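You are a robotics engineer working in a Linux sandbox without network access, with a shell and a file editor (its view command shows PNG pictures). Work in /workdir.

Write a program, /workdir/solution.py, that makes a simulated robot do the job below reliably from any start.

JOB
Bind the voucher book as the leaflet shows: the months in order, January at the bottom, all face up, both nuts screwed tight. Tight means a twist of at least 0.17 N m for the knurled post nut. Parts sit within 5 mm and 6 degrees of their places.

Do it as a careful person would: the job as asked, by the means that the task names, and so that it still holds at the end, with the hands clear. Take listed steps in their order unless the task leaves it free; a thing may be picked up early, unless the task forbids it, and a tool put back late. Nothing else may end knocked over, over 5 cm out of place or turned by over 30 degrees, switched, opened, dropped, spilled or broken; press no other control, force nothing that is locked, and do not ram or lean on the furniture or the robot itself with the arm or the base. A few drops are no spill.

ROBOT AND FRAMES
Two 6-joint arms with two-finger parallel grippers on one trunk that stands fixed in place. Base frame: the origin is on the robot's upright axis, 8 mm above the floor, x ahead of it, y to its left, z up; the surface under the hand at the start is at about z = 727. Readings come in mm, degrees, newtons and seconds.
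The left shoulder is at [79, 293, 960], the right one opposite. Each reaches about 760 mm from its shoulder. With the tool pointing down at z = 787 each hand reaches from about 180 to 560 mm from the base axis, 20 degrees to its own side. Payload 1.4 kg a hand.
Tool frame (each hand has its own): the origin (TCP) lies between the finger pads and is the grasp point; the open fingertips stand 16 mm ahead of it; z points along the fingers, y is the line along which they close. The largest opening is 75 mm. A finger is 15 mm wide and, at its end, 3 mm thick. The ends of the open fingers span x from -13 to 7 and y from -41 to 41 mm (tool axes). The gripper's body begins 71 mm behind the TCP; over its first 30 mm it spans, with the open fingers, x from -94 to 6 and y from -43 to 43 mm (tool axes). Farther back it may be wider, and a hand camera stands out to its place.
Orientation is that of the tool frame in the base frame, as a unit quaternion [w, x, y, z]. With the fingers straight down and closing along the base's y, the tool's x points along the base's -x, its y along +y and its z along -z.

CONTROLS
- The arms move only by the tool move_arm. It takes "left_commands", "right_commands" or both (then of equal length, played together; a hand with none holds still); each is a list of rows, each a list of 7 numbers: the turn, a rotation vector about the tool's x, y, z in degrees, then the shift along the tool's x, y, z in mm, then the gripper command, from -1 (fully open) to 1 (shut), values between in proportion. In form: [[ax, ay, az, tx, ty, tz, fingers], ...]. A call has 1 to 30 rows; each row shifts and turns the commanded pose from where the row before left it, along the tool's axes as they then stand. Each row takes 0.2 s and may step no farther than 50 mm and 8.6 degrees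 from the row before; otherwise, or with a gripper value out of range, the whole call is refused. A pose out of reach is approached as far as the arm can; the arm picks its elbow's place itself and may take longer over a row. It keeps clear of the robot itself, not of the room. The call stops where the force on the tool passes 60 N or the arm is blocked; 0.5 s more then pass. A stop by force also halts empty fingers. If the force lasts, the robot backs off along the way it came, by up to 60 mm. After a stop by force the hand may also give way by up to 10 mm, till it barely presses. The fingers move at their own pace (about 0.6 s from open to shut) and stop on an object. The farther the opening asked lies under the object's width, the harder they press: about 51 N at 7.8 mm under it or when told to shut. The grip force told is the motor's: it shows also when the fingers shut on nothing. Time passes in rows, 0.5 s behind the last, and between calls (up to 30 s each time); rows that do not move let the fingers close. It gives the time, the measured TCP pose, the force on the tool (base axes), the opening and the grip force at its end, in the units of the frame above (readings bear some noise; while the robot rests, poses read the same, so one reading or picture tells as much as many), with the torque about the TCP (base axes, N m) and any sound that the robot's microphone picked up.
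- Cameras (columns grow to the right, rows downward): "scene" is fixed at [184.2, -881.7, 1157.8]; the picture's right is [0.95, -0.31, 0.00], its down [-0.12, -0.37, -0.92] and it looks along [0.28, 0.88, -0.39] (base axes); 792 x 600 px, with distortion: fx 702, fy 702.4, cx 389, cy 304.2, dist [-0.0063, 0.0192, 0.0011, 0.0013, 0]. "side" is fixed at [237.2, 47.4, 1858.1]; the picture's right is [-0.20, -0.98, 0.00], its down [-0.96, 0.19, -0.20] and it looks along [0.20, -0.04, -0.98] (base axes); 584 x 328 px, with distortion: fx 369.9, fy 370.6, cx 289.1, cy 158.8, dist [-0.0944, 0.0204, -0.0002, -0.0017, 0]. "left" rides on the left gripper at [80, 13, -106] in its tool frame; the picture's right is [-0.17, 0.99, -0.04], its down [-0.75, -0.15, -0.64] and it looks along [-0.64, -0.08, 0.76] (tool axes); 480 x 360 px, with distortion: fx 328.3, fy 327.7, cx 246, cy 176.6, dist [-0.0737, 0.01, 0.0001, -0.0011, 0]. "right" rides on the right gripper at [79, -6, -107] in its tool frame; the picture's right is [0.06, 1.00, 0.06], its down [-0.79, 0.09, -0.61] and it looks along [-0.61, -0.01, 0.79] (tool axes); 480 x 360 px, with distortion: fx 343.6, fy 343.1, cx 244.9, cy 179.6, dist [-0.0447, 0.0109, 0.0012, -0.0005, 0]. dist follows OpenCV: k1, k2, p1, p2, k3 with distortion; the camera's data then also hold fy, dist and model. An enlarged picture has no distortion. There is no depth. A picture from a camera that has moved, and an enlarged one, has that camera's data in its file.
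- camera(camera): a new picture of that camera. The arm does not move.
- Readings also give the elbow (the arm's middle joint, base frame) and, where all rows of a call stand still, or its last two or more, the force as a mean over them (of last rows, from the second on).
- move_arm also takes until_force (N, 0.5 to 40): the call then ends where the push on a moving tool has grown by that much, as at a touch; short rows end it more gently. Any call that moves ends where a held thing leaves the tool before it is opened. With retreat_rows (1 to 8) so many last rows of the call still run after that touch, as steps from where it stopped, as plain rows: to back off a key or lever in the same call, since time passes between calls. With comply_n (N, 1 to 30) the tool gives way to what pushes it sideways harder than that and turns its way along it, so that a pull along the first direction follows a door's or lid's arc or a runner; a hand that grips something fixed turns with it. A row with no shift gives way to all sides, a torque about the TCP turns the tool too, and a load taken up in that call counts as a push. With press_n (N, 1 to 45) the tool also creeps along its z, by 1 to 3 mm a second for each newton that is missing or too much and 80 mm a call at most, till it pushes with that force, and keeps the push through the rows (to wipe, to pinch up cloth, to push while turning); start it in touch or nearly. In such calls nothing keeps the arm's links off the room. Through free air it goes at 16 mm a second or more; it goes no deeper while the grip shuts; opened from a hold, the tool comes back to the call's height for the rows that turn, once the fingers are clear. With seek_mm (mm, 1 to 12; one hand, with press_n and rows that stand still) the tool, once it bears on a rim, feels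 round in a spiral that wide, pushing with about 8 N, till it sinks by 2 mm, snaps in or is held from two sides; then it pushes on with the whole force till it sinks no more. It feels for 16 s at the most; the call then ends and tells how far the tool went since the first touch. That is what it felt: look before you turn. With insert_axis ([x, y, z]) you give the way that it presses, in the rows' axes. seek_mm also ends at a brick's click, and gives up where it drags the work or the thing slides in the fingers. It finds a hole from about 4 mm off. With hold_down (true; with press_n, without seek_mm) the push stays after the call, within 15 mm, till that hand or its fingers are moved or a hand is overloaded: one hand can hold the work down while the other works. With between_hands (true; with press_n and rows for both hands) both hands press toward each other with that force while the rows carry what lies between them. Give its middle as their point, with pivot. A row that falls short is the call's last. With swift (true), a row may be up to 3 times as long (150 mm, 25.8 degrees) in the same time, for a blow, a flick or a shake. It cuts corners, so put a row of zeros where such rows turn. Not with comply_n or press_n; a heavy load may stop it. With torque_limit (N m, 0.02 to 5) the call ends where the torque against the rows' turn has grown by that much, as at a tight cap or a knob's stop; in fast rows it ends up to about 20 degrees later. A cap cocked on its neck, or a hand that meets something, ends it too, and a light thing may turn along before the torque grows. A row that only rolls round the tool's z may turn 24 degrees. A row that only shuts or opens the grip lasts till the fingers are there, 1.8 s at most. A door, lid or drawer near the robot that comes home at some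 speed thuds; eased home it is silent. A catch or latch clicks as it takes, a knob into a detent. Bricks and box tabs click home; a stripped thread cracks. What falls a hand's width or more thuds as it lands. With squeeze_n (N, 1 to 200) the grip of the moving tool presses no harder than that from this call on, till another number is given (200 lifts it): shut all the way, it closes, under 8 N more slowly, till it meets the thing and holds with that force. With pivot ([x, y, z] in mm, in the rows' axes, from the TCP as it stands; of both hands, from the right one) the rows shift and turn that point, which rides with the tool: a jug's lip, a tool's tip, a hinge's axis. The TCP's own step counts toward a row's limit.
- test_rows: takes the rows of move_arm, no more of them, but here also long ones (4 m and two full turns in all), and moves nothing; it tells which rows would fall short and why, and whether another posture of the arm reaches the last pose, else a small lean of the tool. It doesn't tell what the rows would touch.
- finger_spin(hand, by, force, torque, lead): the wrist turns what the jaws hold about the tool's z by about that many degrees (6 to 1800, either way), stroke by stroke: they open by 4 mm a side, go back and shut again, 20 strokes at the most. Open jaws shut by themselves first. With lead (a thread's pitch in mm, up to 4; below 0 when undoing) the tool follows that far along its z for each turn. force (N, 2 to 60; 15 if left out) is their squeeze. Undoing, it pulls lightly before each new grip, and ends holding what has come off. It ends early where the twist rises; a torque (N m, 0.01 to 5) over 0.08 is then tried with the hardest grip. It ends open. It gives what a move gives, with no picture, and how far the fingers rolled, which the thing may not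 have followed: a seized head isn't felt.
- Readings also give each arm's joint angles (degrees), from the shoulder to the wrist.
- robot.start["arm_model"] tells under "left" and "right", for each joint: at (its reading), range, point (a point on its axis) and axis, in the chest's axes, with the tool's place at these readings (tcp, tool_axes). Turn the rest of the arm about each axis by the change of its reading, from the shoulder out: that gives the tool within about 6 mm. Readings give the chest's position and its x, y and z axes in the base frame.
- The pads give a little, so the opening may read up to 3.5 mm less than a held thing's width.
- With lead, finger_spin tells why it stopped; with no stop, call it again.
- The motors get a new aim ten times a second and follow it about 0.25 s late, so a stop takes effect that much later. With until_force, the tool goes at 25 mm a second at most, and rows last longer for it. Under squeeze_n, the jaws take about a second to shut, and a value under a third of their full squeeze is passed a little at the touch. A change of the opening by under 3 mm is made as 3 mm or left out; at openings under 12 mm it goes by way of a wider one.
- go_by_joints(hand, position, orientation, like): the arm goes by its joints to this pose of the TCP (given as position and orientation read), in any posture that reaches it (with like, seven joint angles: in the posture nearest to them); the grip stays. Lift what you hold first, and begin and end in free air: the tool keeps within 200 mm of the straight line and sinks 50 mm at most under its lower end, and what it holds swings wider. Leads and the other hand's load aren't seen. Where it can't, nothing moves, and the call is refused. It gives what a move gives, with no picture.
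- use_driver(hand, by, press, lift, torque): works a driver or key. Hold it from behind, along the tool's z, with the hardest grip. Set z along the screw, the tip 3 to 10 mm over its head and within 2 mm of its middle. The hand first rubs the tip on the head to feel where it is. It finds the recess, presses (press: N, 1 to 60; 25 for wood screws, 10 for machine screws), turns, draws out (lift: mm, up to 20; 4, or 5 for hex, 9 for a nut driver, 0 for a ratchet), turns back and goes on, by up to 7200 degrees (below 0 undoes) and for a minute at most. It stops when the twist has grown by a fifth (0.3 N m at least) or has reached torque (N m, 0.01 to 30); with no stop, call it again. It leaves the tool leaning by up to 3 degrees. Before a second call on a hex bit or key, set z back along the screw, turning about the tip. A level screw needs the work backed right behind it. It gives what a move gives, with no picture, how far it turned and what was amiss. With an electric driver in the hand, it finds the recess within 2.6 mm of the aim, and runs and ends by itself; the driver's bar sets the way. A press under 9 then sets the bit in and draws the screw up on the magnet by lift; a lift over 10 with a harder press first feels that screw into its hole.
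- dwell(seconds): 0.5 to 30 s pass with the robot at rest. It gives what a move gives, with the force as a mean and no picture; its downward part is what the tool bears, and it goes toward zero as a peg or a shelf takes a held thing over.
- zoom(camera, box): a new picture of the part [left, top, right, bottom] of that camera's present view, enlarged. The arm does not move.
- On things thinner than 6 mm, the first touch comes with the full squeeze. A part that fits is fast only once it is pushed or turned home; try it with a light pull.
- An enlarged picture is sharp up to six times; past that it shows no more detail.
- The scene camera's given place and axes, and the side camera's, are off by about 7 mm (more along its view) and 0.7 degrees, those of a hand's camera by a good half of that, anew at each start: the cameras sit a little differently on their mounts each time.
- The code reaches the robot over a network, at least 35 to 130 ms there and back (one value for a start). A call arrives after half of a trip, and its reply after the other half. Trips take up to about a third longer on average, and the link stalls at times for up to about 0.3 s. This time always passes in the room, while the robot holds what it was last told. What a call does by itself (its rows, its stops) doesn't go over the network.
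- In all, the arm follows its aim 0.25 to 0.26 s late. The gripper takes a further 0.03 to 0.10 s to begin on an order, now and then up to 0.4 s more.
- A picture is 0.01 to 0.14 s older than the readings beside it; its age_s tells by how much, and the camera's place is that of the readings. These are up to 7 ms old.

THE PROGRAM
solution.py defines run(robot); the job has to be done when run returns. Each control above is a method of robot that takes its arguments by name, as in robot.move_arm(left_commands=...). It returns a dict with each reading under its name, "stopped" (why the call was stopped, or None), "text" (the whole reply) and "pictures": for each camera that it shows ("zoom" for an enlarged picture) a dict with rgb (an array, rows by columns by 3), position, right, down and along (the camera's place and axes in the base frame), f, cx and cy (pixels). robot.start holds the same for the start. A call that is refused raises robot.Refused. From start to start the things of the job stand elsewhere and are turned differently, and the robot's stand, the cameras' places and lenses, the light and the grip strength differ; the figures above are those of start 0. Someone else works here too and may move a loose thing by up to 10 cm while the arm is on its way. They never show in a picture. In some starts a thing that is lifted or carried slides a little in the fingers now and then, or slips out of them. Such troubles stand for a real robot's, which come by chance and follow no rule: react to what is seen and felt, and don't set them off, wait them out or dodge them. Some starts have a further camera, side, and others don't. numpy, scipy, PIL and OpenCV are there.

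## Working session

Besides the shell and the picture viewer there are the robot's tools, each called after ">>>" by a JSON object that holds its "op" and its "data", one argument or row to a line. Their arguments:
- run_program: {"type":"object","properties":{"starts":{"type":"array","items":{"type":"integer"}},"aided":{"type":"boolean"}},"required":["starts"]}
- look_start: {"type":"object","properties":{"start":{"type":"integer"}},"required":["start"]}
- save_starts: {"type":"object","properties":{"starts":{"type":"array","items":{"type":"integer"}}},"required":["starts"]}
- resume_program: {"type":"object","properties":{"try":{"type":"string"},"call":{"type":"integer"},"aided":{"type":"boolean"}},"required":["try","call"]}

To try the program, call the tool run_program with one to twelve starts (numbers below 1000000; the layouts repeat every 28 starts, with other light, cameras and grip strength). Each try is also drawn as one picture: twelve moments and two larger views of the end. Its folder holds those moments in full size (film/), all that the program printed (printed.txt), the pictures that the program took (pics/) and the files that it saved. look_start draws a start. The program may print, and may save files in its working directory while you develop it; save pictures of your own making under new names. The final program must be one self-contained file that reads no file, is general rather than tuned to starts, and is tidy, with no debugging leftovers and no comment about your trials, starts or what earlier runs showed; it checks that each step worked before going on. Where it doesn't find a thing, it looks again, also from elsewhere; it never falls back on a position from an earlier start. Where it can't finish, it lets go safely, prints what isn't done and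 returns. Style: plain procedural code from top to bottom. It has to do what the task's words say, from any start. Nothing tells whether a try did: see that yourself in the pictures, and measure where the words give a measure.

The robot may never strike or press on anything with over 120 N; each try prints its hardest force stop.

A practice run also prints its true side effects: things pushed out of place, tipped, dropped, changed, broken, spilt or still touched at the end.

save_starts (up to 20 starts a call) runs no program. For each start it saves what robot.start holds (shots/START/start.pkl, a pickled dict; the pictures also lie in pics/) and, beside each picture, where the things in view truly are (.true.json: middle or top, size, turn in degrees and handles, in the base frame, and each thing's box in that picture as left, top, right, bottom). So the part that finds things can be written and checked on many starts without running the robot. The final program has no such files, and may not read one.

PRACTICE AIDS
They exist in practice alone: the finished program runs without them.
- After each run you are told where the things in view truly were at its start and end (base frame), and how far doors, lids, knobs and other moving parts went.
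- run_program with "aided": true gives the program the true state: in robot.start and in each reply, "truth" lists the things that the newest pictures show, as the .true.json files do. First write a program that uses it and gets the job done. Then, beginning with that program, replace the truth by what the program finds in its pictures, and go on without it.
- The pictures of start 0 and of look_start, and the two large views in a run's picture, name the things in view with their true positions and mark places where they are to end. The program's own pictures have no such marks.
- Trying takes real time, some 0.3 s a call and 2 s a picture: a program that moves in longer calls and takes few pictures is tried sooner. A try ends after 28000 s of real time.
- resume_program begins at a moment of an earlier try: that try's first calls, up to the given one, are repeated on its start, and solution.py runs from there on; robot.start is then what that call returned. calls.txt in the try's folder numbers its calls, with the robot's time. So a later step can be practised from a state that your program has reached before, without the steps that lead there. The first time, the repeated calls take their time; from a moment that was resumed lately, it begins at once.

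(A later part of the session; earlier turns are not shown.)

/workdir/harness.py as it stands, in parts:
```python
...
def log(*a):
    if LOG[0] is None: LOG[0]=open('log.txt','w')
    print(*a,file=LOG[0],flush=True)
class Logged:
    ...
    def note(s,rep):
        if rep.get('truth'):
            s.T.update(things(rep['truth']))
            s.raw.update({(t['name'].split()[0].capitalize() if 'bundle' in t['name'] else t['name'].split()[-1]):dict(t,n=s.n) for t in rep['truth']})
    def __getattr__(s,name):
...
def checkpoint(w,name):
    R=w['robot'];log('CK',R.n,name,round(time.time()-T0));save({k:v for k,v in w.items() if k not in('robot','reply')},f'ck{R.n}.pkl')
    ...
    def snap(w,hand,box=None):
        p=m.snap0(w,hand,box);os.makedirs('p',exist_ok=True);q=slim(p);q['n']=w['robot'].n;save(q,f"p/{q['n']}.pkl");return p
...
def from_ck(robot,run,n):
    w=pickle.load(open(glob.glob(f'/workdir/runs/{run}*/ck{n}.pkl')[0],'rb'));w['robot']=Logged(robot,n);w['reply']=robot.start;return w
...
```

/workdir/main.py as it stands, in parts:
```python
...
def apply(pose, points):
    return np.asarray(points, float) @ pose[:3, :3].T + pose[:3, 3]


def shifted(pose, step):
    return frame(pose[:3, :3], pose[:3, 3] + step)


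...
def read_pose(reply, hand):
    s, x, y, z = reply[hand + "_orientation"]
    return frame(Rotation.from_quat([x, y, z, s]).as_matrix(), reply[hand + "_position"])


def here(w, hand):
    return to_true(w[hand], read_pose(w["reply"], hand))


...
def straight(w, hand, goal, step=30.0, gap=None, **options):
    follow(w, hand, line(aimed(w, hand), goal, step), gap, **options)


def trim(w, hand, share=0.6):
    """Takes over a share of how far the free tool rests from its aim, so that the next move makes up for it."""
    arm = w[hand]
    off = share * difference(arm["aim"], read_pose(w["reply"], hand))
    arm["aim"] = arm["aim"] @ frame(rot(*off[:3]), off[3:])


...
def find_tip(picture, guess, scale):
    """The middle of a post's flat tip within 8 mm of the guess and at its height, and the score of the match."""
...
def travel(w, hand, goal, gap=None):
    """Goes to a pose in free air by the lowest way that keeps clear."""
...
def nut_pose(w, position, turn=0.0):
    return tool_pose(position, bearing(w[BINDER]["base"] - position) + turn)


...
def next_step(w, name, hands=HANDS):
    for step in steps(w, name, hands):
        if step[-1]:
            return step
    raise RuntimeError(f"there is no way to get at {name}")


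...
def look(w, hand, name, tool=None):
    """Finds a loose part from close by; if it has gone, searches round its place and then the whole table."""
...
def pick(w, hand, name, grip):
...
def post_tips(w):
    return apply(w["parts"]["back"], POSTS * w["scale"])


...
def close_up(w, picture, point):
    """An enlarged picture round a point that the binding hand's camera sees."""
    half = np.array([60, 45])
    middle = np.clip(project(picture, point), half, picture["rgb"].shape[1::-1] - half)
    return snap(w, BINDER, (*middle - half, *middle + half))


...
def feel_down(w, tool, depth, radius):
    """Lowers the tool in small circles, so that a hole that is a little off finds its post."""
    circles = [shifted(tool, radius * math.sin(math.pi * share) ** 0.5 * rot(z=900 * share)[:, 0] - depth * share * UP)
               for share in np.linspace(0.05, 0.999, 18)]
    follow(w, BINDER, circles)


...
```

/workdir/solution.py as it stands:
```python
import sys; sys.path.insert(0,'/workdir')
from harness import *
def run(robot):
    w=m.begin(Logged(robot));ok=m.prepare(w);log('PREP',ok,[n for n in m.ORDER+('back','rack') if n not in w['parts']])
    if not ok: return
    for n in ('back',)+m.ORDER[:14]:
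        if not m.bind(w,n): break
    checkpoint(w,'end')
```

```bash
cd /workdir && ./P 023_start7 515-660 6 260; ./L 023_start7 | sed -n '/#586 /,/#660 /p' | cut -c1-150 | grep -v "^CK"
```

```text
 #586 t=1059.5 r n=1 p=[261.0, -410.0, 963.9] F=[0.6, 0.14, 0.43]  gap=69.6 grip=0.1 
 #587 t=1062.4 l n=9 p=[518.3, 477.5, 794.7] F=[0.4, 0.5, -1.5]  gap=75.0 grip=0.1 
SEEN November 0.96 [ 0.1 0.04 0.37 -2.62 -3.25 -0.61]
STEP November carry left
 #589 t=1065.4 l n=9 p=[530.1, 468.4, 781.1] F=[-5.6, -3.0, -0.2]  gap=69.0 grip=0.0 
 #590 t=1066.1 l n=1 p=[529.3, 468.5, 764.3] F=[1.6, 0.5, 0.1]  gap=69.0 grip=0.1 
 #591 t=1067.5 l n=4 p=[529.0, 469.0, 746.4] F=[-4.2, -1.7, 3.2]  gap=69.0 grip=0.1 
 #592 t=1070.0 l n=3 {'squeeze_n': 7} p=[526.7, 468.5, 746.1] F=[-2.8, -1.31, 2.58]  gap=52.2 grip=8.6 
GRIP November left 53.4 8.6 [-2.62 -0.49 -2.11] 0.0
 #593 t=1071.2 l n=3 p=[528.7, 468.8, 776.4] F=[1.3, 0.7, -0.6]  gap=52.1 grip=9.3 
 #594 t=1073.4 l n=7 p=[497.2, 348.6, 777.1] F=[-0.4, 0.1, -0.6]  gap=52.1 grip=8.2 
 #595 t=1074.7 l n=4 p=[500.0, 351.2, 748.9] F=[-1.6, -0.1, 1.0]  gap=52.0 grip=8.2 
 #596 t=1076.1 l n=3 p=[499.9, 350.9, 748.5] F=[-0.97, -0.15, 0.86]  gap=70.0 grip=0.0 
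 #597 t=1077.1 l n=2 p=[499.3, 350.1, 777.3] F=[-0.9, 0.2, -1.2]  gap=70.0 grip=0.1 
 #598 t=1078.7 l n=4 p=[501.9, 367.6, 806.7] F=[-1.1, -0.1, -0.2]  gap=75.0 grip=0.1 
SEEN November 0.95 [-0.18 0.17 -0.51 3.88 -0.09 -1.16]
STEP November bind left
 #600 t=1079.8 l n=2 p=[501.5, 361.0, 783.6] F=[-3.7, -1.7, 1.8]  gap=69.1 grip=0.0 
 #601 t=1080.6 l n=1 p=[501.9, 361.6, 766.6] F=[0.1, 0.3, 2.0]  gap=69.1 grip=0.2 
 #602 t=1081.9 l n=4 p=[501.9, 360.7, 749.3] F=[3.9, 3.4, 4.5]  gap=69.1 grip=0.0 
 #603 t=1084.1 l n=3 {'squeeze_n': 7} p=[499.4, 359.9, 748.8] F=[1.84, 3.06, 3.84]  gap=52.9 grip=5.1 
GRIP November left 54.1 5.1 [-2.24 -1.5 -1.77] 0.42
 #604 t=1085.2 l n=3 p=[501.1, 359.5, 779.3] F=[2.1, 1.2, -0.8]  gap=52.9 grip=5.1 
 #605 t=1090.4 l n=22 p=[264.9, 160.0, 900.6] F=[2.5, 0.1, 0.1]  gap=52.9 grip=4.7 
HELD 0.57 [-0.6 -9.5 0.22 0.54 1.05 -2.15]
MISHAP November sits badly in the fingers
 #607 t=1091.7 l n=1 p=[265.1, 160.4, 907.0] F=[0.7, -0.1, -1.8]  gap=52.9 grip=5.2 
 #608 t=1095.5 l n=14 p=[343.3, 267.7, 785.6] F=[-1.5, 0.0, 0.2]  gap=52.9 grip=4.8 
 #609 t=1097.1 l n=5 p=[342.3, 268.0, 753.0] F=[-1.6, -0.4, 1.2]  gap=52.9 grip=5.0 
 #610 t=1098.4 l n=3 p=[343.1, 268.3, 752.7] F=[-0.56, -0.22, 0.91]  gap=69.9 grip=0.0 
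 #611 t=1099.4 l n=2 p=[341.6, 268.3, 783.0] F=[2.6, 1.0, -1.9]  gap=69.9 grip=0.1 
 #612 t=1100.1 r n=1 p=[261.0, -410.0, 963.9] F=[0.56, -0.01, -0.04]  gap=69.6 grip=0.1 
 #613 t=1101.2 l n=2 p=[340.9, 267.8, 806.5] F=[-1.6, 0.3, 0.0]  gap=74.9 grip=0.0 
SEEN November 0.98 [-0.01 -0.22 0.55 -0.91 1.03 0.53]
STEP November bind left
 #615 t=1102.4 l n=2 p=[343.2, 268.0, 787.5] F=[0.4, 0.5, 0.3]  gap=70.9 grip=0.2 
 #616 t=1103.1 l n=1 p=[343.3, 268.6, 767.4] F=[-2.6, -0.5, 1.7]  gap=70.9 grip=0.2 
 #617 t=1104.4 l n=3 p=[342.9, 268.4, 752.1] F=[-1.3, 0.0, 4.2]  gap=70.9 grip=0.4 
 #618 t=1106.7 l n=3 {'squeeze_n': 7} p=[341.8, 268.5, 752.3] F=[0.91, 0.73, 3.77]  gap=53.1 grip=6.2 
GRIP November left 54.3 6.2 [-1.84 0.82 -0.64] 0.42
 #619 t=1107.9 l n=3 p=[343.6, 268.5, 781.2] F=[1.2, 1.5, -2.3]  gap=52.9 grip=4.6 
 #620 t=1111.5 l n=14 p=[266.3, 159.4, 899.4] F=[2.0, 0.4, 0.4]  gap=52.9 grip=4.8 
HELD 0.56 [ -1.3 -10.24 -0.43 0.44 0.82 -2.3 ]
MISHAP November sits badly in the fingers
 #622 t=1112.8 l n=1 p=[266.7, 159.2, 905.7] F=[-0.4, -0.6, -1.9]  gap=52.9 grip=4.8 
 #623 t=1116.6 l n=14 p=[342.0, 267.2, 787.5] F=[-0.5, 0.2, 1.4]  gap=52.9 grip=5.4 
 #624 t=1118.3 l n=5 p=[341.1, 267.4, 752.9] F=[0.3, -0.4, 1.1]  gap=51.4 grip=3.7 
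 #625 t=1119.6 l n=3 p=[343.8, 265.2, 752.6] F=[1.74, -1.05, 3.5]  gap=69.7 grip=0.0 
 #626 t=1120.7 l n=2 p=[341.3, 267.7, 781.4] F=[-0.5, -1.0, -0.1]  gap=69.9 grip=0.0 
 #627 t=1121.5 r n=1 p=[261.0, -410.0, 963.9] F=[0.39, -0.32, -0.28]  gap=69.6 grip=0.0 
 #628 t=1122.4 l n=2 p=[340.6, 267.1, 804.5] F=[-0.6, 0.4, -0.8]  gap=74.9 grip=0.0 
SEEN November 0.99 [-0.04 -0.11 0.44 -0.34 0.91 0.69]
STEP November bind left
 #630 t=1123.6 l n=2 p=[340.5, 267.0, 787.5] F=[-0.2, 0.7, 0.8]  gap=70.9 grip=0.0 
 #631 t=1124.3 l n=1 p=[341.3, 266.6, 767.9] F=[-1.9, 0.3, 1.1]  gap=70.9 grip=0.1 
 #632 t=1125.5 l n=3 p=[341.9, 267.1, 752.1] F=[2.8, 0.5, 5.4]  gap=70.9 grip=0.0 
 #633 t=1127.8 l n=3 {'squeeze_n': 7} p=[340.6, 268.1, 752.0] F=[1.37, 0.93, 3.72]  gap=52.7 grip=5.3 
GRIP November left 53.9 5.3 [-1.19 1.25 -1.03] 0.42
 #634 t=1129.0 l n=3 p=[343.3, 267.1, 781.4] F=[-0.2, 0.2, -0.7]  gap=52.6 grip=4.9 
 #635 t=1132.2 l n=12 p=[266.3, 160.6, 899.6] F=[2.6, 0.7, -0.4]  gap=52.6 grip=4.9 
HELD 0.6 [ -3.46 -10.1 -0.04 0.94 1.06 -1.56]
MISHAP November sits badly in the fingers
 #637 t=1133.4 l n=1 p=[266.2, 160.8, 906.0] F=[0.2, -0.3, -2.0]  gap=52.6 grip=4.8 
 #638 t=1137.5 l n=14 p=[342.9, 267.4, 785.2] F=[0.7, -0.2, 1.0]  gap=52.6 grip=5.5 
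 #639 t=1139.0 l n=5 p=[341.7, 268.6, 752.6] F=[1.8, -0.7, 0.9]  gap=52.5 grip=4.4 
 #640 t=1140.4 l n=3 p=[344.1, 265.1, 753.0] F=[4.25, -0.7, 2.99]  gap=70.2 grip=0.0 
 #641 t=1141.3 l n=2 p=[342.0, 269.4, 782.8] F=[0.3, 0.8, -0.7]  gap=70.4 grip=0.0 
 #642 t=1142.0 r n=1 p=[261.0, -410.0, 963.9] F=[0.17, -0.14, 0.05]  gap=69.6 grip=0.0 
 #643 t=1143.0 l n=2 p=[341.2, 268.4, 805.4] F=[2.4, 0.3, -1.2]  gap=75.0 grip=0.0 
SEEN November 0.97 [-0.01 -0.04 -0.21 1.74 0.67 0.91]
STEP November bind left
 #645 t=1144.3 l n=2 p=[339.1, 267.0, 785.9] F=[-2.3, 0.8, 1.3]  gap=69.0 grip=0.1 
 #646 t=1145.2 l n=1 p=[340.7, 267.4, 768.3] F=[-0.9, 0.1, 0.8]  gap=69.0 grip=0.0 
 #647 t=1146.3 l n=3 p=[340.8, 267.0, 752.0] F=[-0.1, 0.7, 5.2]  gap=69.0 grip=0.1 
 #648 t=1148.7 l n=3 {'squeeze_n': 7} p=[339.8, 268.1, 752.1] F=[2.34, 1.38, 4.65]  gap=54.7 grip=7.3 
GRIP November left 55.9 7.3 [-0.74 0.98 -1.17] 0.42
 #649 t=1149.8 l n=3 p=[340.8, 268.0, 781.1] F=[1.4, -0.8, -2.2]  gap=54.3 grip=5.3 
 #650 t=1153.0 l n=12 p=[264.9, 159.6, 898.7] F=[2.4, 0.5, -0.1]  gap=54.3 grip=4.9 
HELD 0.74 [-3.95 0.16 0.77 0.48 0.55 3.38]
 #652 t=1154.8 l n=2 p=[265.0, 159.4, 880.4] F=[-3.2, -0.4, 0.4]  gap=54.3 grip=5.2 
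HELD 0.71 [ 0.68 0.79 0.29 0.22 0.07 -0.47]
TIPS [ 0. -0.8 0.64 0.16] [0.75 0.78] 78.8
 #656 t=1157.0 l n=4 p=[305.2, 129.5, 879.0] F=[-2.5, 0.5, 0.2]  gap=54.3 grip=4.7 
 #657 t=1157.7 l n=1 p=[304.2, 130.2, 874.6] F=[-1.5, 0.4, 0.6]  gap=54.3 grip=6.0 
 #658 t=1158.5 l n=1 p=[303.5, 130.3, 873.5] F=[1.1, -0.1, 0.5]  gap=54.3 grip=5.3 
OVER [-0.01 0.5 3.04 -0.1 0.56 2.91]
 #659 t=1162.6 l n=18 p=[303.2, 129.2, 865.5] F=[0.8, -0.1, 0.6]  gap=54.3 grip=5.3 
HELD 0.77 [-0.59 0.03 -0.46 -0.14 -0.47 1.52]
DOWN [-0.57 -0.55 -3.59 -1.31 -0.11 -3.54]
 #661 t=1164.5 l n=4 p=[304.2, 129.3, 858.5] F=[1.1, 0.0, 0.2]  gap=54.3 grip=5.4 
HELD 0.8 [-0.43 -0.36 0.03 0.02 -0.07 0.41]
DEEP [ 0.2 -0.19 -10.16 0.1 -0.13 -9.78]
 #663 t=1166.3 l n=4 p=[303.5, 128.2, 834.5] F=[2.3, 0.2, 0.8]  gap=54.2 grip=4.7 
 #664 t=1167.7 l n=3 p=[303.3, 128.3, 834.2] F=[0.42, 0.23, 0.05]  gap=70.2 grip=0.0 
 #665 t=1168.8 l n=3 p=[303.6, 128.6, 889.1] F=[0.7, 0.6, -1.9]  gap=70.2 grip=0.0 
LIES November 0.76 [ 0.19 -0.37 -0.17 1.18 0.15 0.88]
 #667 t=1173.6 l n=18 p=[276.7, 398.4, 959.2] F=[-1.9, -1.3, -1.5]  gap=70.2 grip=0.0 
 #668 t=1180.3 r n=30 p=[623.3, -231.3, 851.5] F=[-5.4, -1.9, -0.1]  gap=74.6 grip=0.0 
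 #669 t=1182.8 r n=9 p=[655.0, -83.4, 801.0] F=[3.4, 2.3, -1.3]  gap=74.6 grip=0.1 
SEEN December 0.99 [ 0.92 0.8 2.07 -8.17 -1.95 -0.73]
STEP December push right
 #671 t=1185.3 r n=6 p=[712.1, -93.6, 769.5] F=[3.8, 1.0, 0.0]  gap=49.6 grip=0.0 
 #672 t=1186.0 r n=1 p=[715.2, -93.4, 753.5] F=[-5.3, -1.1, 0.6]  gap=37.6 grip=0.1 
 #673 t=1189.0 r n=12 p=[660.9, -129.4, 732.6] F=[3.5, 2.5, -0.5]  gap=0.0 grip=45.9 
 #674 t=1189.8 r n=1 p=[661.7, -129.6, 734.3] F=[-2.4, -1.3, 0.8]  gap=0.0 grip=45.0 
 #675 t=1190.7 r n=2 p=[662.5, -129.4, 765.9] F=[3.9, 0.9, -2.2]  gap=0.0 grip=45.3 
 #676 t=1194.1 r n=11 p=[624.5, -80.9, 797.5] F=[-4.0, -3.5, 1.3]  gap=75.0 grip=0.0 
SEEN December 0.96 [-0.1 -0.03 28.6 7.36 -5.9 3.34]
STEP December push right
 #678 t=1198.8 r n=8 p=[663.7, -109.0, 769.6] F=[-5.1, -1.3, 0.9]  gap=15.0 grip=0.0 
 #679 t=1199.6 r n=1 p=[664.8, -107.7, 756.4] F=[-0.9, 0.7, 0.5]  gap=0.1 grip=0.0 
 #680 t=1202.0 r n=9 p=[636.1, -121.3, 738.4] F=[3.9, 1.2, -0.3]  gap=0.0 grip=0.0 
 #681 t=1202.7 r n=1 p=[640.4, -118.9, 745.8] F=[-5.0, -1.5, 1.4]  gap=0.1 grip=0.1 
 #682 t=1203.7 r n=2 p=[638.1, -118.0, 774.0] F=[5.0, 1.5, -2.0]  gap=0.1 grip=0.0 
 #683 t=1206.2 r n=7 p=[588.9, -90.5, 801.3] F=[-3.0, -3.9, 1.8]  gap=74.8 grip=0.0 
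SEEN December 0.99 [ 0.08 -0.06 11.9 2.77 4.12 1.43]
STEP December carry right
 #685 t=1211.4 r n=20 p=[596.0, -147.9, 779.0] F=[1.6, 0.3, 1.7]  gap=68.8 grip=0.1 
 #686 t=1212.2 r n=1 p=[596.2, -146.8, 758.3] F=[-6.0, -0.5, 2.0]  gap=68.8 grip=0.1 
 #687 t=1213.4 r n=3 p=[595.0, -145.3, 747.3] F=[-5.4, -3.7, 5.4]  gap=68.7 grip=0.1 
 #688 t=1215.8 r n=3 {'squeeze_n': 7} p=[596.9, -145.1, 747.3] F=[-4.48, -2.52, 5.83]  gap=56.1 grip=7.3 
GRIP December right 57.4 7.3 [0.69 0.44 1.8 ] -0.68
 #689 t=1217.2 r n=3 p=[594.6, -145.2, 776.5] F=[-5.1, 0.5, 0.0]  gap=56.0 grip=5.8 
 #690 t=1220.1 r n=12 p=[466.3, -80.2, 764.5] F=[2.8, 0.6, -1.8]  gap=55.9 grip=5.5 
 #691 t=1221.5 r n=4 p=[468.1, -80.7, 737.4] F=[0.1, 0.2, 1.8]  gap=56.0 grip=5.8 
 #692 t=1222.8 r n=3 p=[468.0, -81.1, 736.9] F=[0.21, 0.1, 0.77]  gap=69.9 grip=0.1 
 #693 t=1223.8 r n=2 p=[468.9, -80.9, 766.6] F=[2.4, 0.3, -1.6]  gap=69.9 grip=0.0 
 #694 t=1229.6 r n=26 p=[262.7, -408.1, 963.8] F=[-0.2, 0.1, -0.3]  gap=69.9 grip=0.1 
 #695 t=1236.2 l n=30 p=[477.9, -19.4, 804.2] F=[0.2, 0.0, 0.8]  gap=75.0 grip=0.1 
SEEN December 0.97 [ 0.31 -0.35 4.76 -6.48 -1.77 -0.27]
STEP December bind left
 #697 t=1237.3 l n=2 p=[477.8, -15.3, 777.7] F=[4.4, -1.7, -1.3]  gap=69.4 grip=0.1 
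 #698 t=1238.0 l n=1 p=[479.4, -14.6, 764.9] F=[-2.2, 1.0, 1.2]  gap=69.4 grip=0.0 
 #699 t=1239.4 l n=4 p=[479.7, -15.8, 747.1] F=[-0.9, 0.6, 4.6]  gap=69.5 grip=0.3 
 #700 t=1241.5 l n=3 {'squeeze_n': 7} p=[477.7, -16.5, 747.2] F=[0.0, 1.33, 3.83]  gap=54.9 grip=7.4 
GRIP December left 56.1 7.4 [-2.66 -1.7 -1.26] 0.42
 #701 t=1242.7 l n=3 p=[478.9, -14.9, 776.3] F=[0.0, -0.6, -1.2]  gap=54.9 grip=6.9 
 #702 t=1246.2 l n=20 p=[435.9, 48.8, 848.4] F=[2.9, -1.5, -0.6]  gap=26.7 grip=0.2 stopped in row 8 (left hand): the held thing left the tool; the co
MISHAP stopped in row 8 (left hand): the held thing left the tool; the commanded pose is now the measured one
 #703 t=1247.8 l n=3 p=[436.3, 48.3, 848.6] F=[-0.81, -0.06, 0.13]  gap=70.2 grip=0.0 
 #704 t=1248.5 l n=1 p=[436.3, 48.3, 848.6] F=[-0.46, 0.16, 0.38]  gap=70.2 grip=0.1 
 #705 t=1249.3 r n=1 p=[262.9, -407.8, 963.7] F=[0.49, 0.37, -0.08]  gap=69.9 grip=0.0 
 #706 t=1251.0 l n=3 p=[437.6, 54.2, 801.5] F=[-3.8, 0.5, 2.0]  gap=75.0 grip=0.0 
 #708 t=1254.2 l n=6 p=[423.9, 56.5, 903.9] F=[1.7, -0.8, -0.8]  gap=75.0 grip=0.1 
SEEN December 0.92 [ 0.05 0.01 3.3 23.3 33.17 0.37]
 #710 t=1256.8 l n=6 p=[462.7, 23.2, 803.4] F=[-4.6, 0.9, 0.8]  gap=75.0 grip=0.0 
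SEEN December 0.97 [ 0.44 0.25 0.01 1.52 0.46 -1.13]
STEP December bind left
 #712 t=1258.1 l n=3 p=[462.5, 15.8, 779.2] F=[-1.8, 0.9, -0.1]  gap=69.0 grip=0.0 
 #713 t=1258.9 l n=1 p=[463.1, 15.8, 764.2] F=[-1.5, 0.3, 1.7]  gap=69.0 grip=0.0 
 #714 t=1260.2 l n=4 p=[462.8, 15.5, 747.3] F=[-3.6, 3.7, 4.6]  gap=69.0 grip=0.8 
 #715 t=1262.4 l n=3 {'squeeze_n': 7} p=[460.7, 15.4, 747.1] F=[-0.67, 1.91, 4.34]  gap=54.9 grip=6.2 
GRIP December left 56.1 6.2 [-1.86 -1.38 -0.64] 0.42
 #716 t=1263.5 l n=3 p=[461.9, 15.1, 776.9] F=[1.0, 0.7, -1.5]  gap=54.9 grip=6.0 
 #717 t=1268.3 l n=20 p=[268.0, 158.1, 900.1] F=[1.7, -0.5, -0.8]  gap=54.9 grip=6.8 
HELD 0.87 [-0.28 1.01 0.49 -0.69 0.3 -0.05]
 #719 t=1269.7 l n=2 p=[264.8, 158.0, 885.6] F=[-0.3, -0.7, 1.5]  gap=54.9 grip=6.1 
HELD 0.82 [ 0.3 -0.86 -0.17 -0.05 -0.24 0.84]
TIPS [-0.64 -0.32 0. 0.8 ] [0.69 0.77] 78.7
 #723 t=1271.8 l n=4 p=[301.6, 126.5, 881.0] F=[-2.2, 1.4, 0.1]  gap=54.9 grip=5.9 
 #724 t=1272.5 l n=1 p=[301.8, 127.8, 878.3] F=[-1.7, 0.1, -0.2]  gap=54.9 grip=6.1 
 #725 t=1273.3 l n=1 p=[303.1, 128.0, 876.3] F=[-0.9, -1.0, 0.9]  gap=54.9 grip=6.0 
OVER [ 0.19 -0.59 2.78 0.34 -0.68 3.34]
 #726 t=1277.5 l n=18 p=[302.9, 128.6, 868.8] F=[0.2, -0.4, -0.2]  gap=54.9 grip=5.8 
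HELD 0.94 [-0.48 0.15 0.05 0.01 0.02 -0.06]
DOWN [ 0.02 0.08 -4.57 -0.16 0.19 -5.04]
 #728 t=1278.7 l n=3 p=[303.5, 128.7, 863.0] F=[0.3, -0.7, -0.7]  gap=54.9 grip=6.3 
HELD 0.92 [-0.06 -0.06 0.02 0.1 0.02 0.22]
DEEP [ 0.67 0.09 -9.83 0.58 0.15 -10.45]
 #730 t=1280.0 l n=3 p=[303.6, 128.8, 847.3] F=[-0.8, 0.0, 1.2]  gap=54.9 grip=6.3 
 #731 t=1281.4 l n=3 p=[303.6, 128.7, 847.4] F=[0.05, -0.13, 0.41]  gap=69.9 grip=0.1 
 #732 t=1282.6 l n=3 p=[303.6, 128.0, 892.8] F=[0.3, 1.3, -1.6]  gap=69.9 grip=0.0 
LIES December 0.86 [-0.16 -0.36 -0.42 0.19 0.85 -0.13]
 #734 t=1289.5 l n=30 p=[581.6, 129.0, 844.4] F=[1.2, -0.6, -0.3]  gap=74.9 grip=0.0 
 #735 t=1291.4 l n=7 p=[615.5, 102.5, 803.2] F=[-0.4, 0.2, 1.2]  gap=74.9 grip=0.1 
SEEN cover 0.92 [ 0.68 1.02 -0.5 -1.29 0.5 0.03]
STEP cover push left
 #737 t=1298.3 l n=30 p=[621.0, 109.3, 816.0] F=[2.1, -0.2, -0.8]  gap=0.0 grip=13.3 
 #738 t=1301.5 l n=13 p=[667.6, 107.4, 785.4] F=[-5.1, 0.9, 1.9]  gap=0.0 grip=14.0 
 #739 t=1302.2 l n=1 p=[667.9, 107.7, 770.0] F=[0.5, 0.5, 1.7]  gap=0.0 grip=13.5 
 #740 t=1305.4 l n=13 p=[591.2, 106.3, 748.7] F=[3.3, -0.6, -1.7]  gap=0.0 grip=13.6 
 #741 t=1306.2 l n=1 p=[597.1, 105.6, 755.9] F=[-0.8, 0.7, -0.1]  gap=0.0 grip=13.7 
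 #742 t=1307.1 l n=2 p=[596.5, 106.7, 787.1] F=[0.0, 0.1, -1.9]  gap=0.0 grip=13.9 
 #743 t=1309.4 l n=6 p=[557.1, 122.6, 792.9] F=[-5.0, -0.5, 0.7]  gap=75.0 grip=0.0 
SEEN cover 0.93 [ 0.09 -0.87 -2.43 3.11 -6.7 -3.42]
STEP cover carry left
 #745 t=1311.3 l n=4 p=[569.5, 108.3, 778.5] F=[-4.0, 1.4, 0.9]  gap=72.0 grip=0.0 
 #746 t=1312.0 l n=1 p=[570.0, 108.6, 760.1] F=[0.8, -0.1, 1.5]  gap=72.0 grip=0.1 
 #747 t=1313.2 l n=3 p=[569.9, 109.0, 746.2] F=[-5.4, 1.8, 4.2]  gap=72.0 grip=0.1 
 #748 t=1315.6 l n=3 {'squeeze_n': 12} p=[569.7, 108.4, 746.5] F=[-2.89, 1.16, 4.03]  gap=56.4 grip=14.7 
GRIP cover left 57.7 14.7 [-1.12 -0.61 0.13] 0.26
 #749 t=1316.8 l n=3 p=[569.6, 109.2, 775.6] F=[4.3, 0.1, -1.8]  gap=56.4 grip=14.1 
 #750 t=1320.0 l n=4 p=[537.4, 174.9, 783.4] F=[-1.8, 0.5, 0.9]  gap=25.9 grip=0.0 stopped in row 4 (left hand): the held thing left the tool; the com
MISHAP stopped in row 4 (left hand): the held thing left the tool; the commanded pose is now the measured one
 #751 t=1321.4 l n=3 p=[536.6, 174.8, 782.4] F=[0.72, -0.22, -0.26]  gap=71.6 grip=0.1 
 #752 t=1322.4 l n=2 p=[535.9, 174.8, 799.4] F=[-0.2, 1.1, -0.1]  gap=71.6 grip=0.0 
 #753 t=1323.1 r n=1 p=[263.0, -407.7, 963.7] F=[-0.34, -0.14, 0.07]  gap=69.9 grip=0.0 
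 #754 t=1329.8 l n=30 p=[525.3, 168.4, 801.6] F=[2.6, -1.8, -0.8]  gap=74.6 grip=0.0 
 #755 t=1330.5 l n=1 p=[527.8, 164.7, 802.8] F=[2.3, -1.8, -0.6]  gap=74.6 grip=0.1 
SEEN cover 0.89 [ 0.06 0.16 1.65 -1.72 4.64 -1.31]
STEP cover bind left
 #757 t=1331.7 l n=2 p=[526.5, 163.5, 784.2] F=[-1.3, 0.9, 1.9]  gap=70.6 grip=0.1 
 #758 t=1332.5 l n=1 p=[527.0, 162.7, 763.7] F=[-1.9, 1.1, 1.9]  gap=70.6 grip=0.0 
 #759 t=1333.8 l n=3 p=[526.8, 164.1, 747.7] F=[-3.8, 3.7, 2.3]  gap=70.6 grip=0.0 
 #760 t=1336.0 l n=3 {'squeeze_n': 12} p=[525.6, 164.8, 747.8] F=[1.37, -2.32, 3.9]  gap=56.3 grip=15.7 
GRIP cover left 57.6 15.7 [-0.62 1.52 -0.97] 0.42
 #761 t=1337.1 l n=3 p=[525.3, 164.3, 777.3] F=[6.1, -4.3, -2.1]  gap=56.3 grip=16.1 
 #762 t=1344.0 l n=30 p=[290.6, 172.7, 900.1] F=[2.8, -0.4, 0.1]  gap=56.3 grip=16.0 
 #763 t=1346.1 l n=8 p=[264.3, 158.8, 899.1] F=[0.8, -0.8, 0.8]  gap=56.3 grip=16.4 
HELD 0.94 [ 0.08 1.73 0.08 0.79 0.06 -0.53]
 #765 t=1347.2 l n=1 p=[266.2, 159.5, 885.1] F=[-0.3, -0.4, 0.9]  gap=56.3 grip=16.1 
HELD 0.91 [ 0.3 -0.34 -0.08 -0.44 0.05 -0.42]
TIPS [-0.32 -0.64 0.48 0.48] [0.72 0.75] 78.6
 #769 t=1348.9 l n=4 p=[303.9, 128.0, 882.1] F=[-2.8, 0.5, 1.0]  gap=56.3 grip=16.1 
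 #770 t=1349.6 l n=1 p=[303.4, 128.4, 879.4] F=[-1.8, 0.1, -0.5]  gap=56.3 grip=16.4 
 #771 t=1350.4 l n=1 p=[303.6, 129.1, 877.9] F=[-0.3, 0.2, 0.3]  gap=56.3 grip=16.2 
OVER [-0.14 -0.49 2.89 0.02 -0.58 3.3 ]
 #772 t=1354.5 l n=18 p=[304.0, 129.9, 870.7] F=[-0.3, 0.1, -0.4]  gap=56.3 grip=16.4 
HELD 0.93 [-0.5 0.48 0.28 0.64 -0.14 0.61]
DOWN [-0.34 0.05 -3.41 0.05 -0.17 -3.79]
 #774 t=1356.0 l n=4 p=[305.2, 130.4, 863.1] F=[1.2, -0.5, 1.7]  gap=56.3 grip=15.8 
HELD 0.87 [-0.01 0.2 -0.05 0.09 0.01 -0.09]
DEEP [ 0.91 0.27 -10.88 0.84 0.31 -11.34]
 #776 t=1357.1 l n=2 p=[305.5, 130.3, 856.9] F=[-0.3, -0.9, 0.4]  gap=56.3 grip=15.9 
 #777 t=1358.5 l n=3 p=[305.3, 131.2, 856.1] F=[-0.43, -0.24, 0.85]  gap=72.3 grip=0.0 
 #778 t=1359.5 l n=2 p=[305.8, 131.1, 894.1] F=[0.2, -0.1, -1.0]  gap=72.3 grip=0.0 
LIES cover 0.89 [-0.79 0.65 -0.13 0.06 -0.04 0.03]
 #780 t=1367.9 l n=30 p=[634.0, 124.0, 880.8] F=[-4.8, 2.9, -1.1]  gap=75.0 grip=0.0 
 #781 t=1370.7 l n=11 p=[683.8, 97.9, 790.4] F=[1.0, -0.2, 0.4]  gap=75.0 grip=0.0 
SEEN bar 0.94 [-0.11 5.22 4.03 1.17 -0.85 1.2 ]
STEP bar push left
 #783 t=1377.7 l n=30 p=[718.6, 95.2, 789.9] F=[-7.9, 1.4, 1.7]  gap=0.0 grip=0.1 
 #784 t=1379.0 l n=4 p=[727.7, 97.8, 775.6] F=[-5.4, 1.1, 1.4]  gap=0.0 grip=0.1 
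 #785 t=1380.0 l n=1 p=[730.0, 99.9, 759.2] F=[5.3, -1.4, -0.6]  gap=0.1 grip=0.5 
 #786 t=1383.6 l n=15 p=[633.5, 97.7, 743.6] F=[1.9, -1.0, -0.9]  gap=0.0 grip=0.0 
 #787 t=1384.3 l n=1 p=[636.3, 97.7, 747.7] F=[-0.3, 0.1, -1.8]  gap=0.0 grip=0.1 
 #788 t=1385.3 l n=2 p=[638.3, 98.9, 780.6] F=[4.3, -0.8, -3.0]  gap=0.0 grip=0.1 
 #789 t=1392.5 l n=30 p=[587.1, 121.7, 866.7] F=[1.2, -1.4, 1.4]  gap=74.9 grip=0.0 
 #790 t=1397.0 l n=20 p=[598.1, 90.4, 803.2] F=[-3.6, 1.5, 2.5]  gap=74.9 grip=0.1 
SEEN bar 0.92 [ -0.28 -1.47 -20.07 -2.83 3.63 -15.45]
STEP bar push left
 #792 t=1403.0 l n=5 p=[592.9, 55.9, 771.3] F=[1.2, -0.9, 0.9]  gap=44.9 grip=0.0 
 #793 t=1403.8 l n=1 p=[593.1, 56.1, 752.8] F=[-3.1, 1.8, 1.2]  gap=32.9 grip=0.0 
 #794 t=1406.6 l n=11 p=[604.3, 54.8, 735.2] F=[-31.3, 4.6, 35.5]  gap=0.0 grip=40.5 
 #795 t=1407.3 l n=1 p=[604.1, 54.1, 737.5] F=[-20.4, -0.2, 27.2]  gap=0.0 grip=40.6 
 #796 t=1408.3 l n=2 p=[636.8, 43.5, 770.5] F=[5.1, -3.9, -1.1]  gap=0.0 grip=40.3 
 #797 t=1411.2 l n=9 p=[623.7, 79.0, 797.6] F=[0.8, -0.3, 0.2]  gap=75.0 grip=0.0 
SEEN bar 0.95 [ 0.44 1.63 -30.69 -4.21 -0.05 -0.78]
STEP bar push left
 #799 t=1417.8 l n=9 p=[660.2, 50.1, 766.2] F=[0.8, -0.2, -0.9]  gap=36.1 grip=0.0 
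 #800 t=1419.7 l n=1 p=[660.8, 49.4, 753.3] F=[-2.0, 1.9, 0.9]  gap=1.5 grip=0.1 
 #801 t=1422.9 l n=13 p=[588.0, 61.8, 739.2] F=[2.6, -1.3, -0.9]  gap=0.5 grip=0.0 
 #802 t=1423.7 l n=1 p=[588.3, 61.1, 741.8] F=[-1.4, 0.8, 0.1]  gap=0.6 grip=0.0 
 #803 t=1424.6 l n=2 p=[588.4, 60.7, 774.3] F=[3.3, -2.1, -1.7]  gap=0.6 grip=0.0 
 #804 t=1427.9 l n=11 p=[600.1, 91.5, 796.4] F=[-4.2, 2.9, 1.2]  gap=74.9 grip=0.0 
SEEN bar 0.97 [-0.05 0.24 27.87 15.25 -9.4 -1.53]
STEP bar carry left
 #806 t=1435.2 l n=29 p=[594.4, 93.5, 778.1] F=[5.4, -1.9, -0.8]  gap=29.9 grip=0.0 
 #807 t=1436.0 l n=1 p=[597.2, 93.8, 765.1] F=[0.6, -1.6, 0.4]  gap=29.9 grip=0.0 
 #808 t=1437.1 l n=3 p=[596.5, 93.7, 747.6] F=[3.6, -2.3, 5.7]  gap=29.9 grip=0.0 
 #809 t=1438.9 l n=3 {'squeeze_n': 30} p=[597.0, 93.9, 747.1] F=[-1.65, 0.45, 2.08]  gap=15.4 grip=25.7 
GRIP bar left 15.7 25.7 [ 0.93 1. -0.9 ] -0.46
 #810 t=1440.0 l n=3 p=[594.1, 94.2, 774.5] F=[1.1, -0.7, -1.5]  gap=15.4 grip=25.8 
 #811 t=1441.6 l n=5 p=[547.2, 138.0, 777.0] F=[2.9, -2.2, -1.5]  gap=15.4 grip=25.4 
 #812 t=1443.4 l n=4 p=[552.3, 138.7, 756.3] F=[-1.3, -1.4, 10.9]  gap=15.1 grip=28.8 
 #813 t=1444.8 l n=3 p=[549.4, 139.3, 749.9] F=[-2.28, 0.64, 2.08]  gap=31.1 grip=0.0 
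 #814 t=1445.7 l n=2 p=[550.1, 139.3, 779.7] F=[0.0, 0.5, -0.7]  gap=31.1 grip=0.2 
 #815 t=1452.3 l n=30 p=[546.6, 137.8, 805.3] F=[-4.4, 4.2, 0.8]  gap=74.7 grip=0.0 
 #816 t=1453.1 l n=1 p=[549.6, 134.5, 806.0] F=[-1.7, 1.5, -0.1]  gap=74.7 grip=0.0 
SEEN bar 0.97 [-0.01 -0.59 0.56 1.77 3.57 9.73]
STEP bar bind left
 #818 t=1455.2 l n=1 p=[548.4, 131.4, 790.3] F=[-4.8, 4.2, 0.6]  gap=30.8 grip=0.0 
 #819 t=1456.1 l n=1 p=[548.7, 130.9, 773.9] F=[2.4, -1.9, 0.6]  gap=30.8 grip=0.1 
 #820 t=1457.3 l n=3 p=[548.3, 130.8, 757.6] F=[-4.0, 2.0, 0.4]  gap=30.8 grip=0.1 
 #821 t=1459.1 l n=3 {'squeeze_n': 30} p=[548.8, 130.6, 757.1] F=[0.49, -0.38, 1.6]  gap=14.9 grip=28.2 
GRIP bar left 15.2 28.2 [-0.4 -0.33 -1.64] 0.42
 #822 t=1460.2 l n=3 p=[548.4, 131.8, 786.5] F=[-0.8, 0.6, -0.6]  gap=14.9 grip=28.8 
 #823 t=1464.5 l n=18 p=[282.5, 122.3, 897.7] F=[1.7, -2.8, -0.3]  gap=14.9 grip=28.1 
HELD 0.93 [ 0. -3.4 -0.25 -0.74 -0.28 -0.87]
 #825 t=1465.7 l n=2 p=[278.1, 116.9, 884.5] F=[-1.0, 2.9, -1.0]  gap=14.9 grip=28.1 
HELD 0.96 [-0. 2.33 -0.05 0.65 0.31 0.98]
TIPS [ 2.4 -0.96 2.56 -0.32] [0.72 0.68] 79.4
 #829 t=1467.1 l n=3 p=[306.3, 101.1, 881.2] F=[-2.1, 2.6, -0.3]  gap=14.9 grip=28.8 
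 #830 t=1467.9 l n=1 p=[305.1, 100.6, 879.0] F=[0.1, 0.2, -0.1]  gap=14.9 grip=28.7 
 #831 t=1468.6 l n=1 p=[304.5, 101.5, 876.6] F=[0.2, 0.4, 0.2]  gap=14.9 grip=28.4 
OVER [-0.34 -0.34 3.43 -0.27 -0.38 3.13]
 #832 t=1472.8 l n=18 p=[305.0, 102.8, 869.5] F=[0.7, -1.3, 0.4]  gap=14.9 grip=28.5 
HELD 0.95 [-0.01 0.8 -0.06 -0.18 0.25 1.02]
DOWN [ 0.49 1.08 -2.24 0.49 1.09 -3.31]
 #834 t=1474.2 l n=4 p=[304.8, 101.9, 863.9] F=[0.4, 0.5, 0.9]  gap=14.9 grip=28.2 
HELD 0.93 [-0.01 -0.28 -0.07 -0.2 -0.05 0.15]
DEEP [ 0.22 0.25 -8.46 0.22 0.25 -8.23]
 #836 t=1475.1 l n=1 p=[304.9, 102.1, 859.7] F=[0.1, 0.3, 0.4]  gap=14.9 grip=28.9 
 #837 t=1476.5 l n=3 p=[304.8, 102.2, 859.7] F=[-0.09, 0.05, 0.71]  gap=30.9 grip=0.0 
 #838 t=1477.4 l n=2 p=[304.2, 103.1, 892.4] F=[-1.6, 1.2, -0.9]  gap=30.9 grip=0.0 
LIES bar 0.82 [-0. 1.61 0.09 -0.25 -0.23 1.81]
```

View /workdir/v/a.jpg

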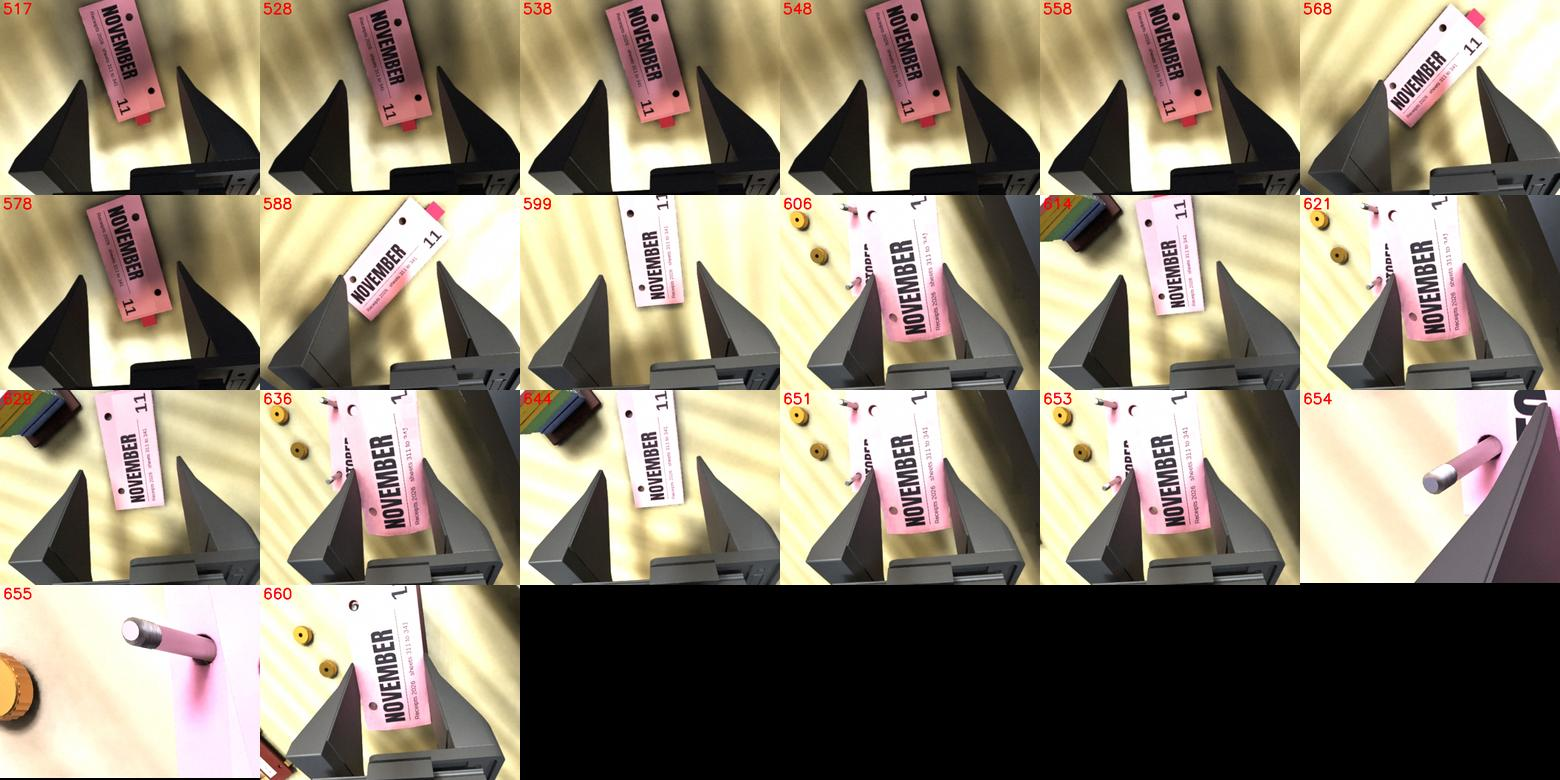

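```bash
cd /workdir && cat > nut_test.py <<'E'
import sys; sys.path.insert(0,'/workdir')
from harness import *
from m import *
def nuts(R,rep=None):
    for t in R.last:
        if 'nut' in t['name'] or 'back' in t['name']: log('TRUE',t['name'],t['centre'],t['yaw'],t['tilt'],t['foot_top_z'])
def run(robot):
    w=from_ck(robot,'023_start7',839);R=w['robot'];arm=w['left'];name='first nut'
    look(w,'left',name);nuts(R);log('EST',w['parts'][name][:3,3])
    deed,hand,part,plan=next_step(w,name);log(deed,hand)
    pick(w,'left',name,*plan)
    def held():
        p=snap(w,'left');z=close_up(w,p,apply(here(w,'left')@arm['held'],(0,0,-5)))
        r={'pose':z['tool']@arm['held']}
        for _ in range(2): r=fit([z],'nut',w['scale'],r['pose'],1,1.5)
        log('HELD',r['score'],(inv(z['tool'])@r['pose'])[:3,3]);nuts(R);arm['held']=inv(z['tool'])@r['pose'];return p
    held()
    k=0
    def over(h): 
        t=nut_pose(w,post_tips(w)[k]);return shifted(t,post_tips(w)[k]+h*UP-apply(t@arm['held'],(0,0,-14*w['scale'])))
    def off(): return apply(here(w,'left')@arm['held'],(0,0,-14*w['scale']))-post_tips(w)[k]
    travel(w,'left',over(32));straight(w,'left',over(28));trim(w,'left')
    p=held();g=post_tips(w)[k];tip,sc=find_tip(close_up(w,p,g),g,w['scale']);log('TIP',tip-g,sc)
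    w['parts']['back']=shifted(w['parts']['back'],tip-g)
    for h in (12,6,3):
        straight(w,'left',over(h),15);trim(w,'left',.5);log('OFF',off())
    held();checkpoint(w,'over')
    feel_down(w,over(1.5),6,1.2);log('OFF',off());held();log('OFF',off());checkpoint(w,'down')
    for i in range(2):
        w['reply']=R.finger_spin(hand='left',by=360,lead=1,force=15);arm['aim']=read_pose(w['reply'],'left');log('OFF',off(),w['reply']['left_joint angles'])
        close_up(w,snap(w,'left'),post_tips(w)[k]);nuts(R);checkpoint(w,'spun')
E
python - <<'E'
s=open('/workdir/harness.py').read()
s=s.replace("        if rep.get('truth'):\n","        if rep.get('truth'):\n            s.last=rep['truth']\n")
open('/workdir/harness.py','w').write(s)
E
cp nut_test.py solution.py; grep -il -E "buckl|spoil" runs/*/printed.txt runs/*/calls.txt; cat runs/023_start7/printed.txt | head; ls runs/023_start7 | grep -v "^ck"; tail -3 runs/023_start7/calls.txt | cut -c1-200
```

```text
calls.txt
film
film.png
log.txt
p
pics
printed.txt
solution.py
837 1476.5 s move_arm
838 1477.4 s move_arm
839 1477.5 s camera
```

>>> {"op": "resume_program", "data": {
  "try": "023_start7",
  "call": 839,
  "aided": true
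}}

```text
start 7: the program ran to its end; ended at 1574 s after 28 calls; force stops 0; side effects: the hand isn't clear of book cover; picture: runs/024_start7/film.png
truly, at the start (base frame, mm): voucher book back middle [535.0, 57.0, 791.0], turned -82.0 degrees; january receipt bundle middle [569.0, -100.0, 734.0], turned -85.0 degrees; february receipt bundle middle [709.0, 413.0, 734.0], turned -69.0 degrees; march receipt bundle middle [420.0, -309.0, 734.0], turned -111.0 degrees; april receipt bundle middle [536.0, 267.0, 734.0], turned -83.0 degrees; may receipt bundle middle [682.0, -269.0, 734.0], turned -57.0 degrees; june receipt bundle middle [379.0, 456.0, 734.0], turned -62.0 degrees; july receipt bundle middle [427.0, -116.0, 734.0], turned -73.0 degrees; august receipt bundle middle [623.0, 295.0, 734.0], turned -83.0 degrees; september receipt bundle middle [399.0, 272.0, 734.0], turned -93.0 degrees; october receipt bundle middle [577.0, -302.0, 734.0], turned -81.0 degrees; november receipt bundle middle [536.0, 465.0, 734.0], turned -91.0 degrees; december receipt bundle middle [681.0, -89.0, 734.0], turned -84.0 degrees; voucher book cover middle [632.0, 103.0, 744.0], turned 90.0 degrees; clamp bar middle [710.0, 83.0, 740.0], turned 100.0 degrees; knurled post nut middle [397.0, 13.0, 737.0], turned -75.0 degrees
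truly, at the end (base frame, mm): voucher book back middle [297.0, 112.0, 791.0], turned -123.0 degrees; january receipt bundle middle [298.0, 114.0, 741.0], turned -123.0 degrees; february receipt bundle middle [299.0, 114.0, 749.0], turned -123.0 degrees; march receipt bundle middle [299.0, 111.0, 757.0], turned -123.0 degrees; april receipt bundle middle [297.0, 113.0, 765.0], turned -123.0 degrees; may receipt bundle middle [300.0, 114.0, 772.0], turned -123.0 degrees; june receipt bundle middle [300.0, 112.0, 780.0], turned -123.0 degrees; july receipt bundle middle [297.0, 114.0, 788.0], turned -123.0 degrees; august receipt bundle middle [299.0, 114.0, 796.0], turned -123.0 degrees; september receipt bundle middle [300.0, 111.0, 804.0], turned -123.0 degrees; october receipt bundle middle [297.0, 113.0, 812.0], turned -123.0 degrees; november receipt bundle middle [299.0, 113.0, 819.0], turned -123.0 degrees; december receipt bundle middle [300.0, 111.0, 827.0], turned -123.0 degrees; voucher book cover middle [299.0, 114.0, 833.0], turned -123.0 degrees; clamp bar middle [313.0, 105.0, 839.0], turned 58.0 degrees; knurled post nut middle [334.0, 138.0, 855.0], turned -71.0 degrees
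```

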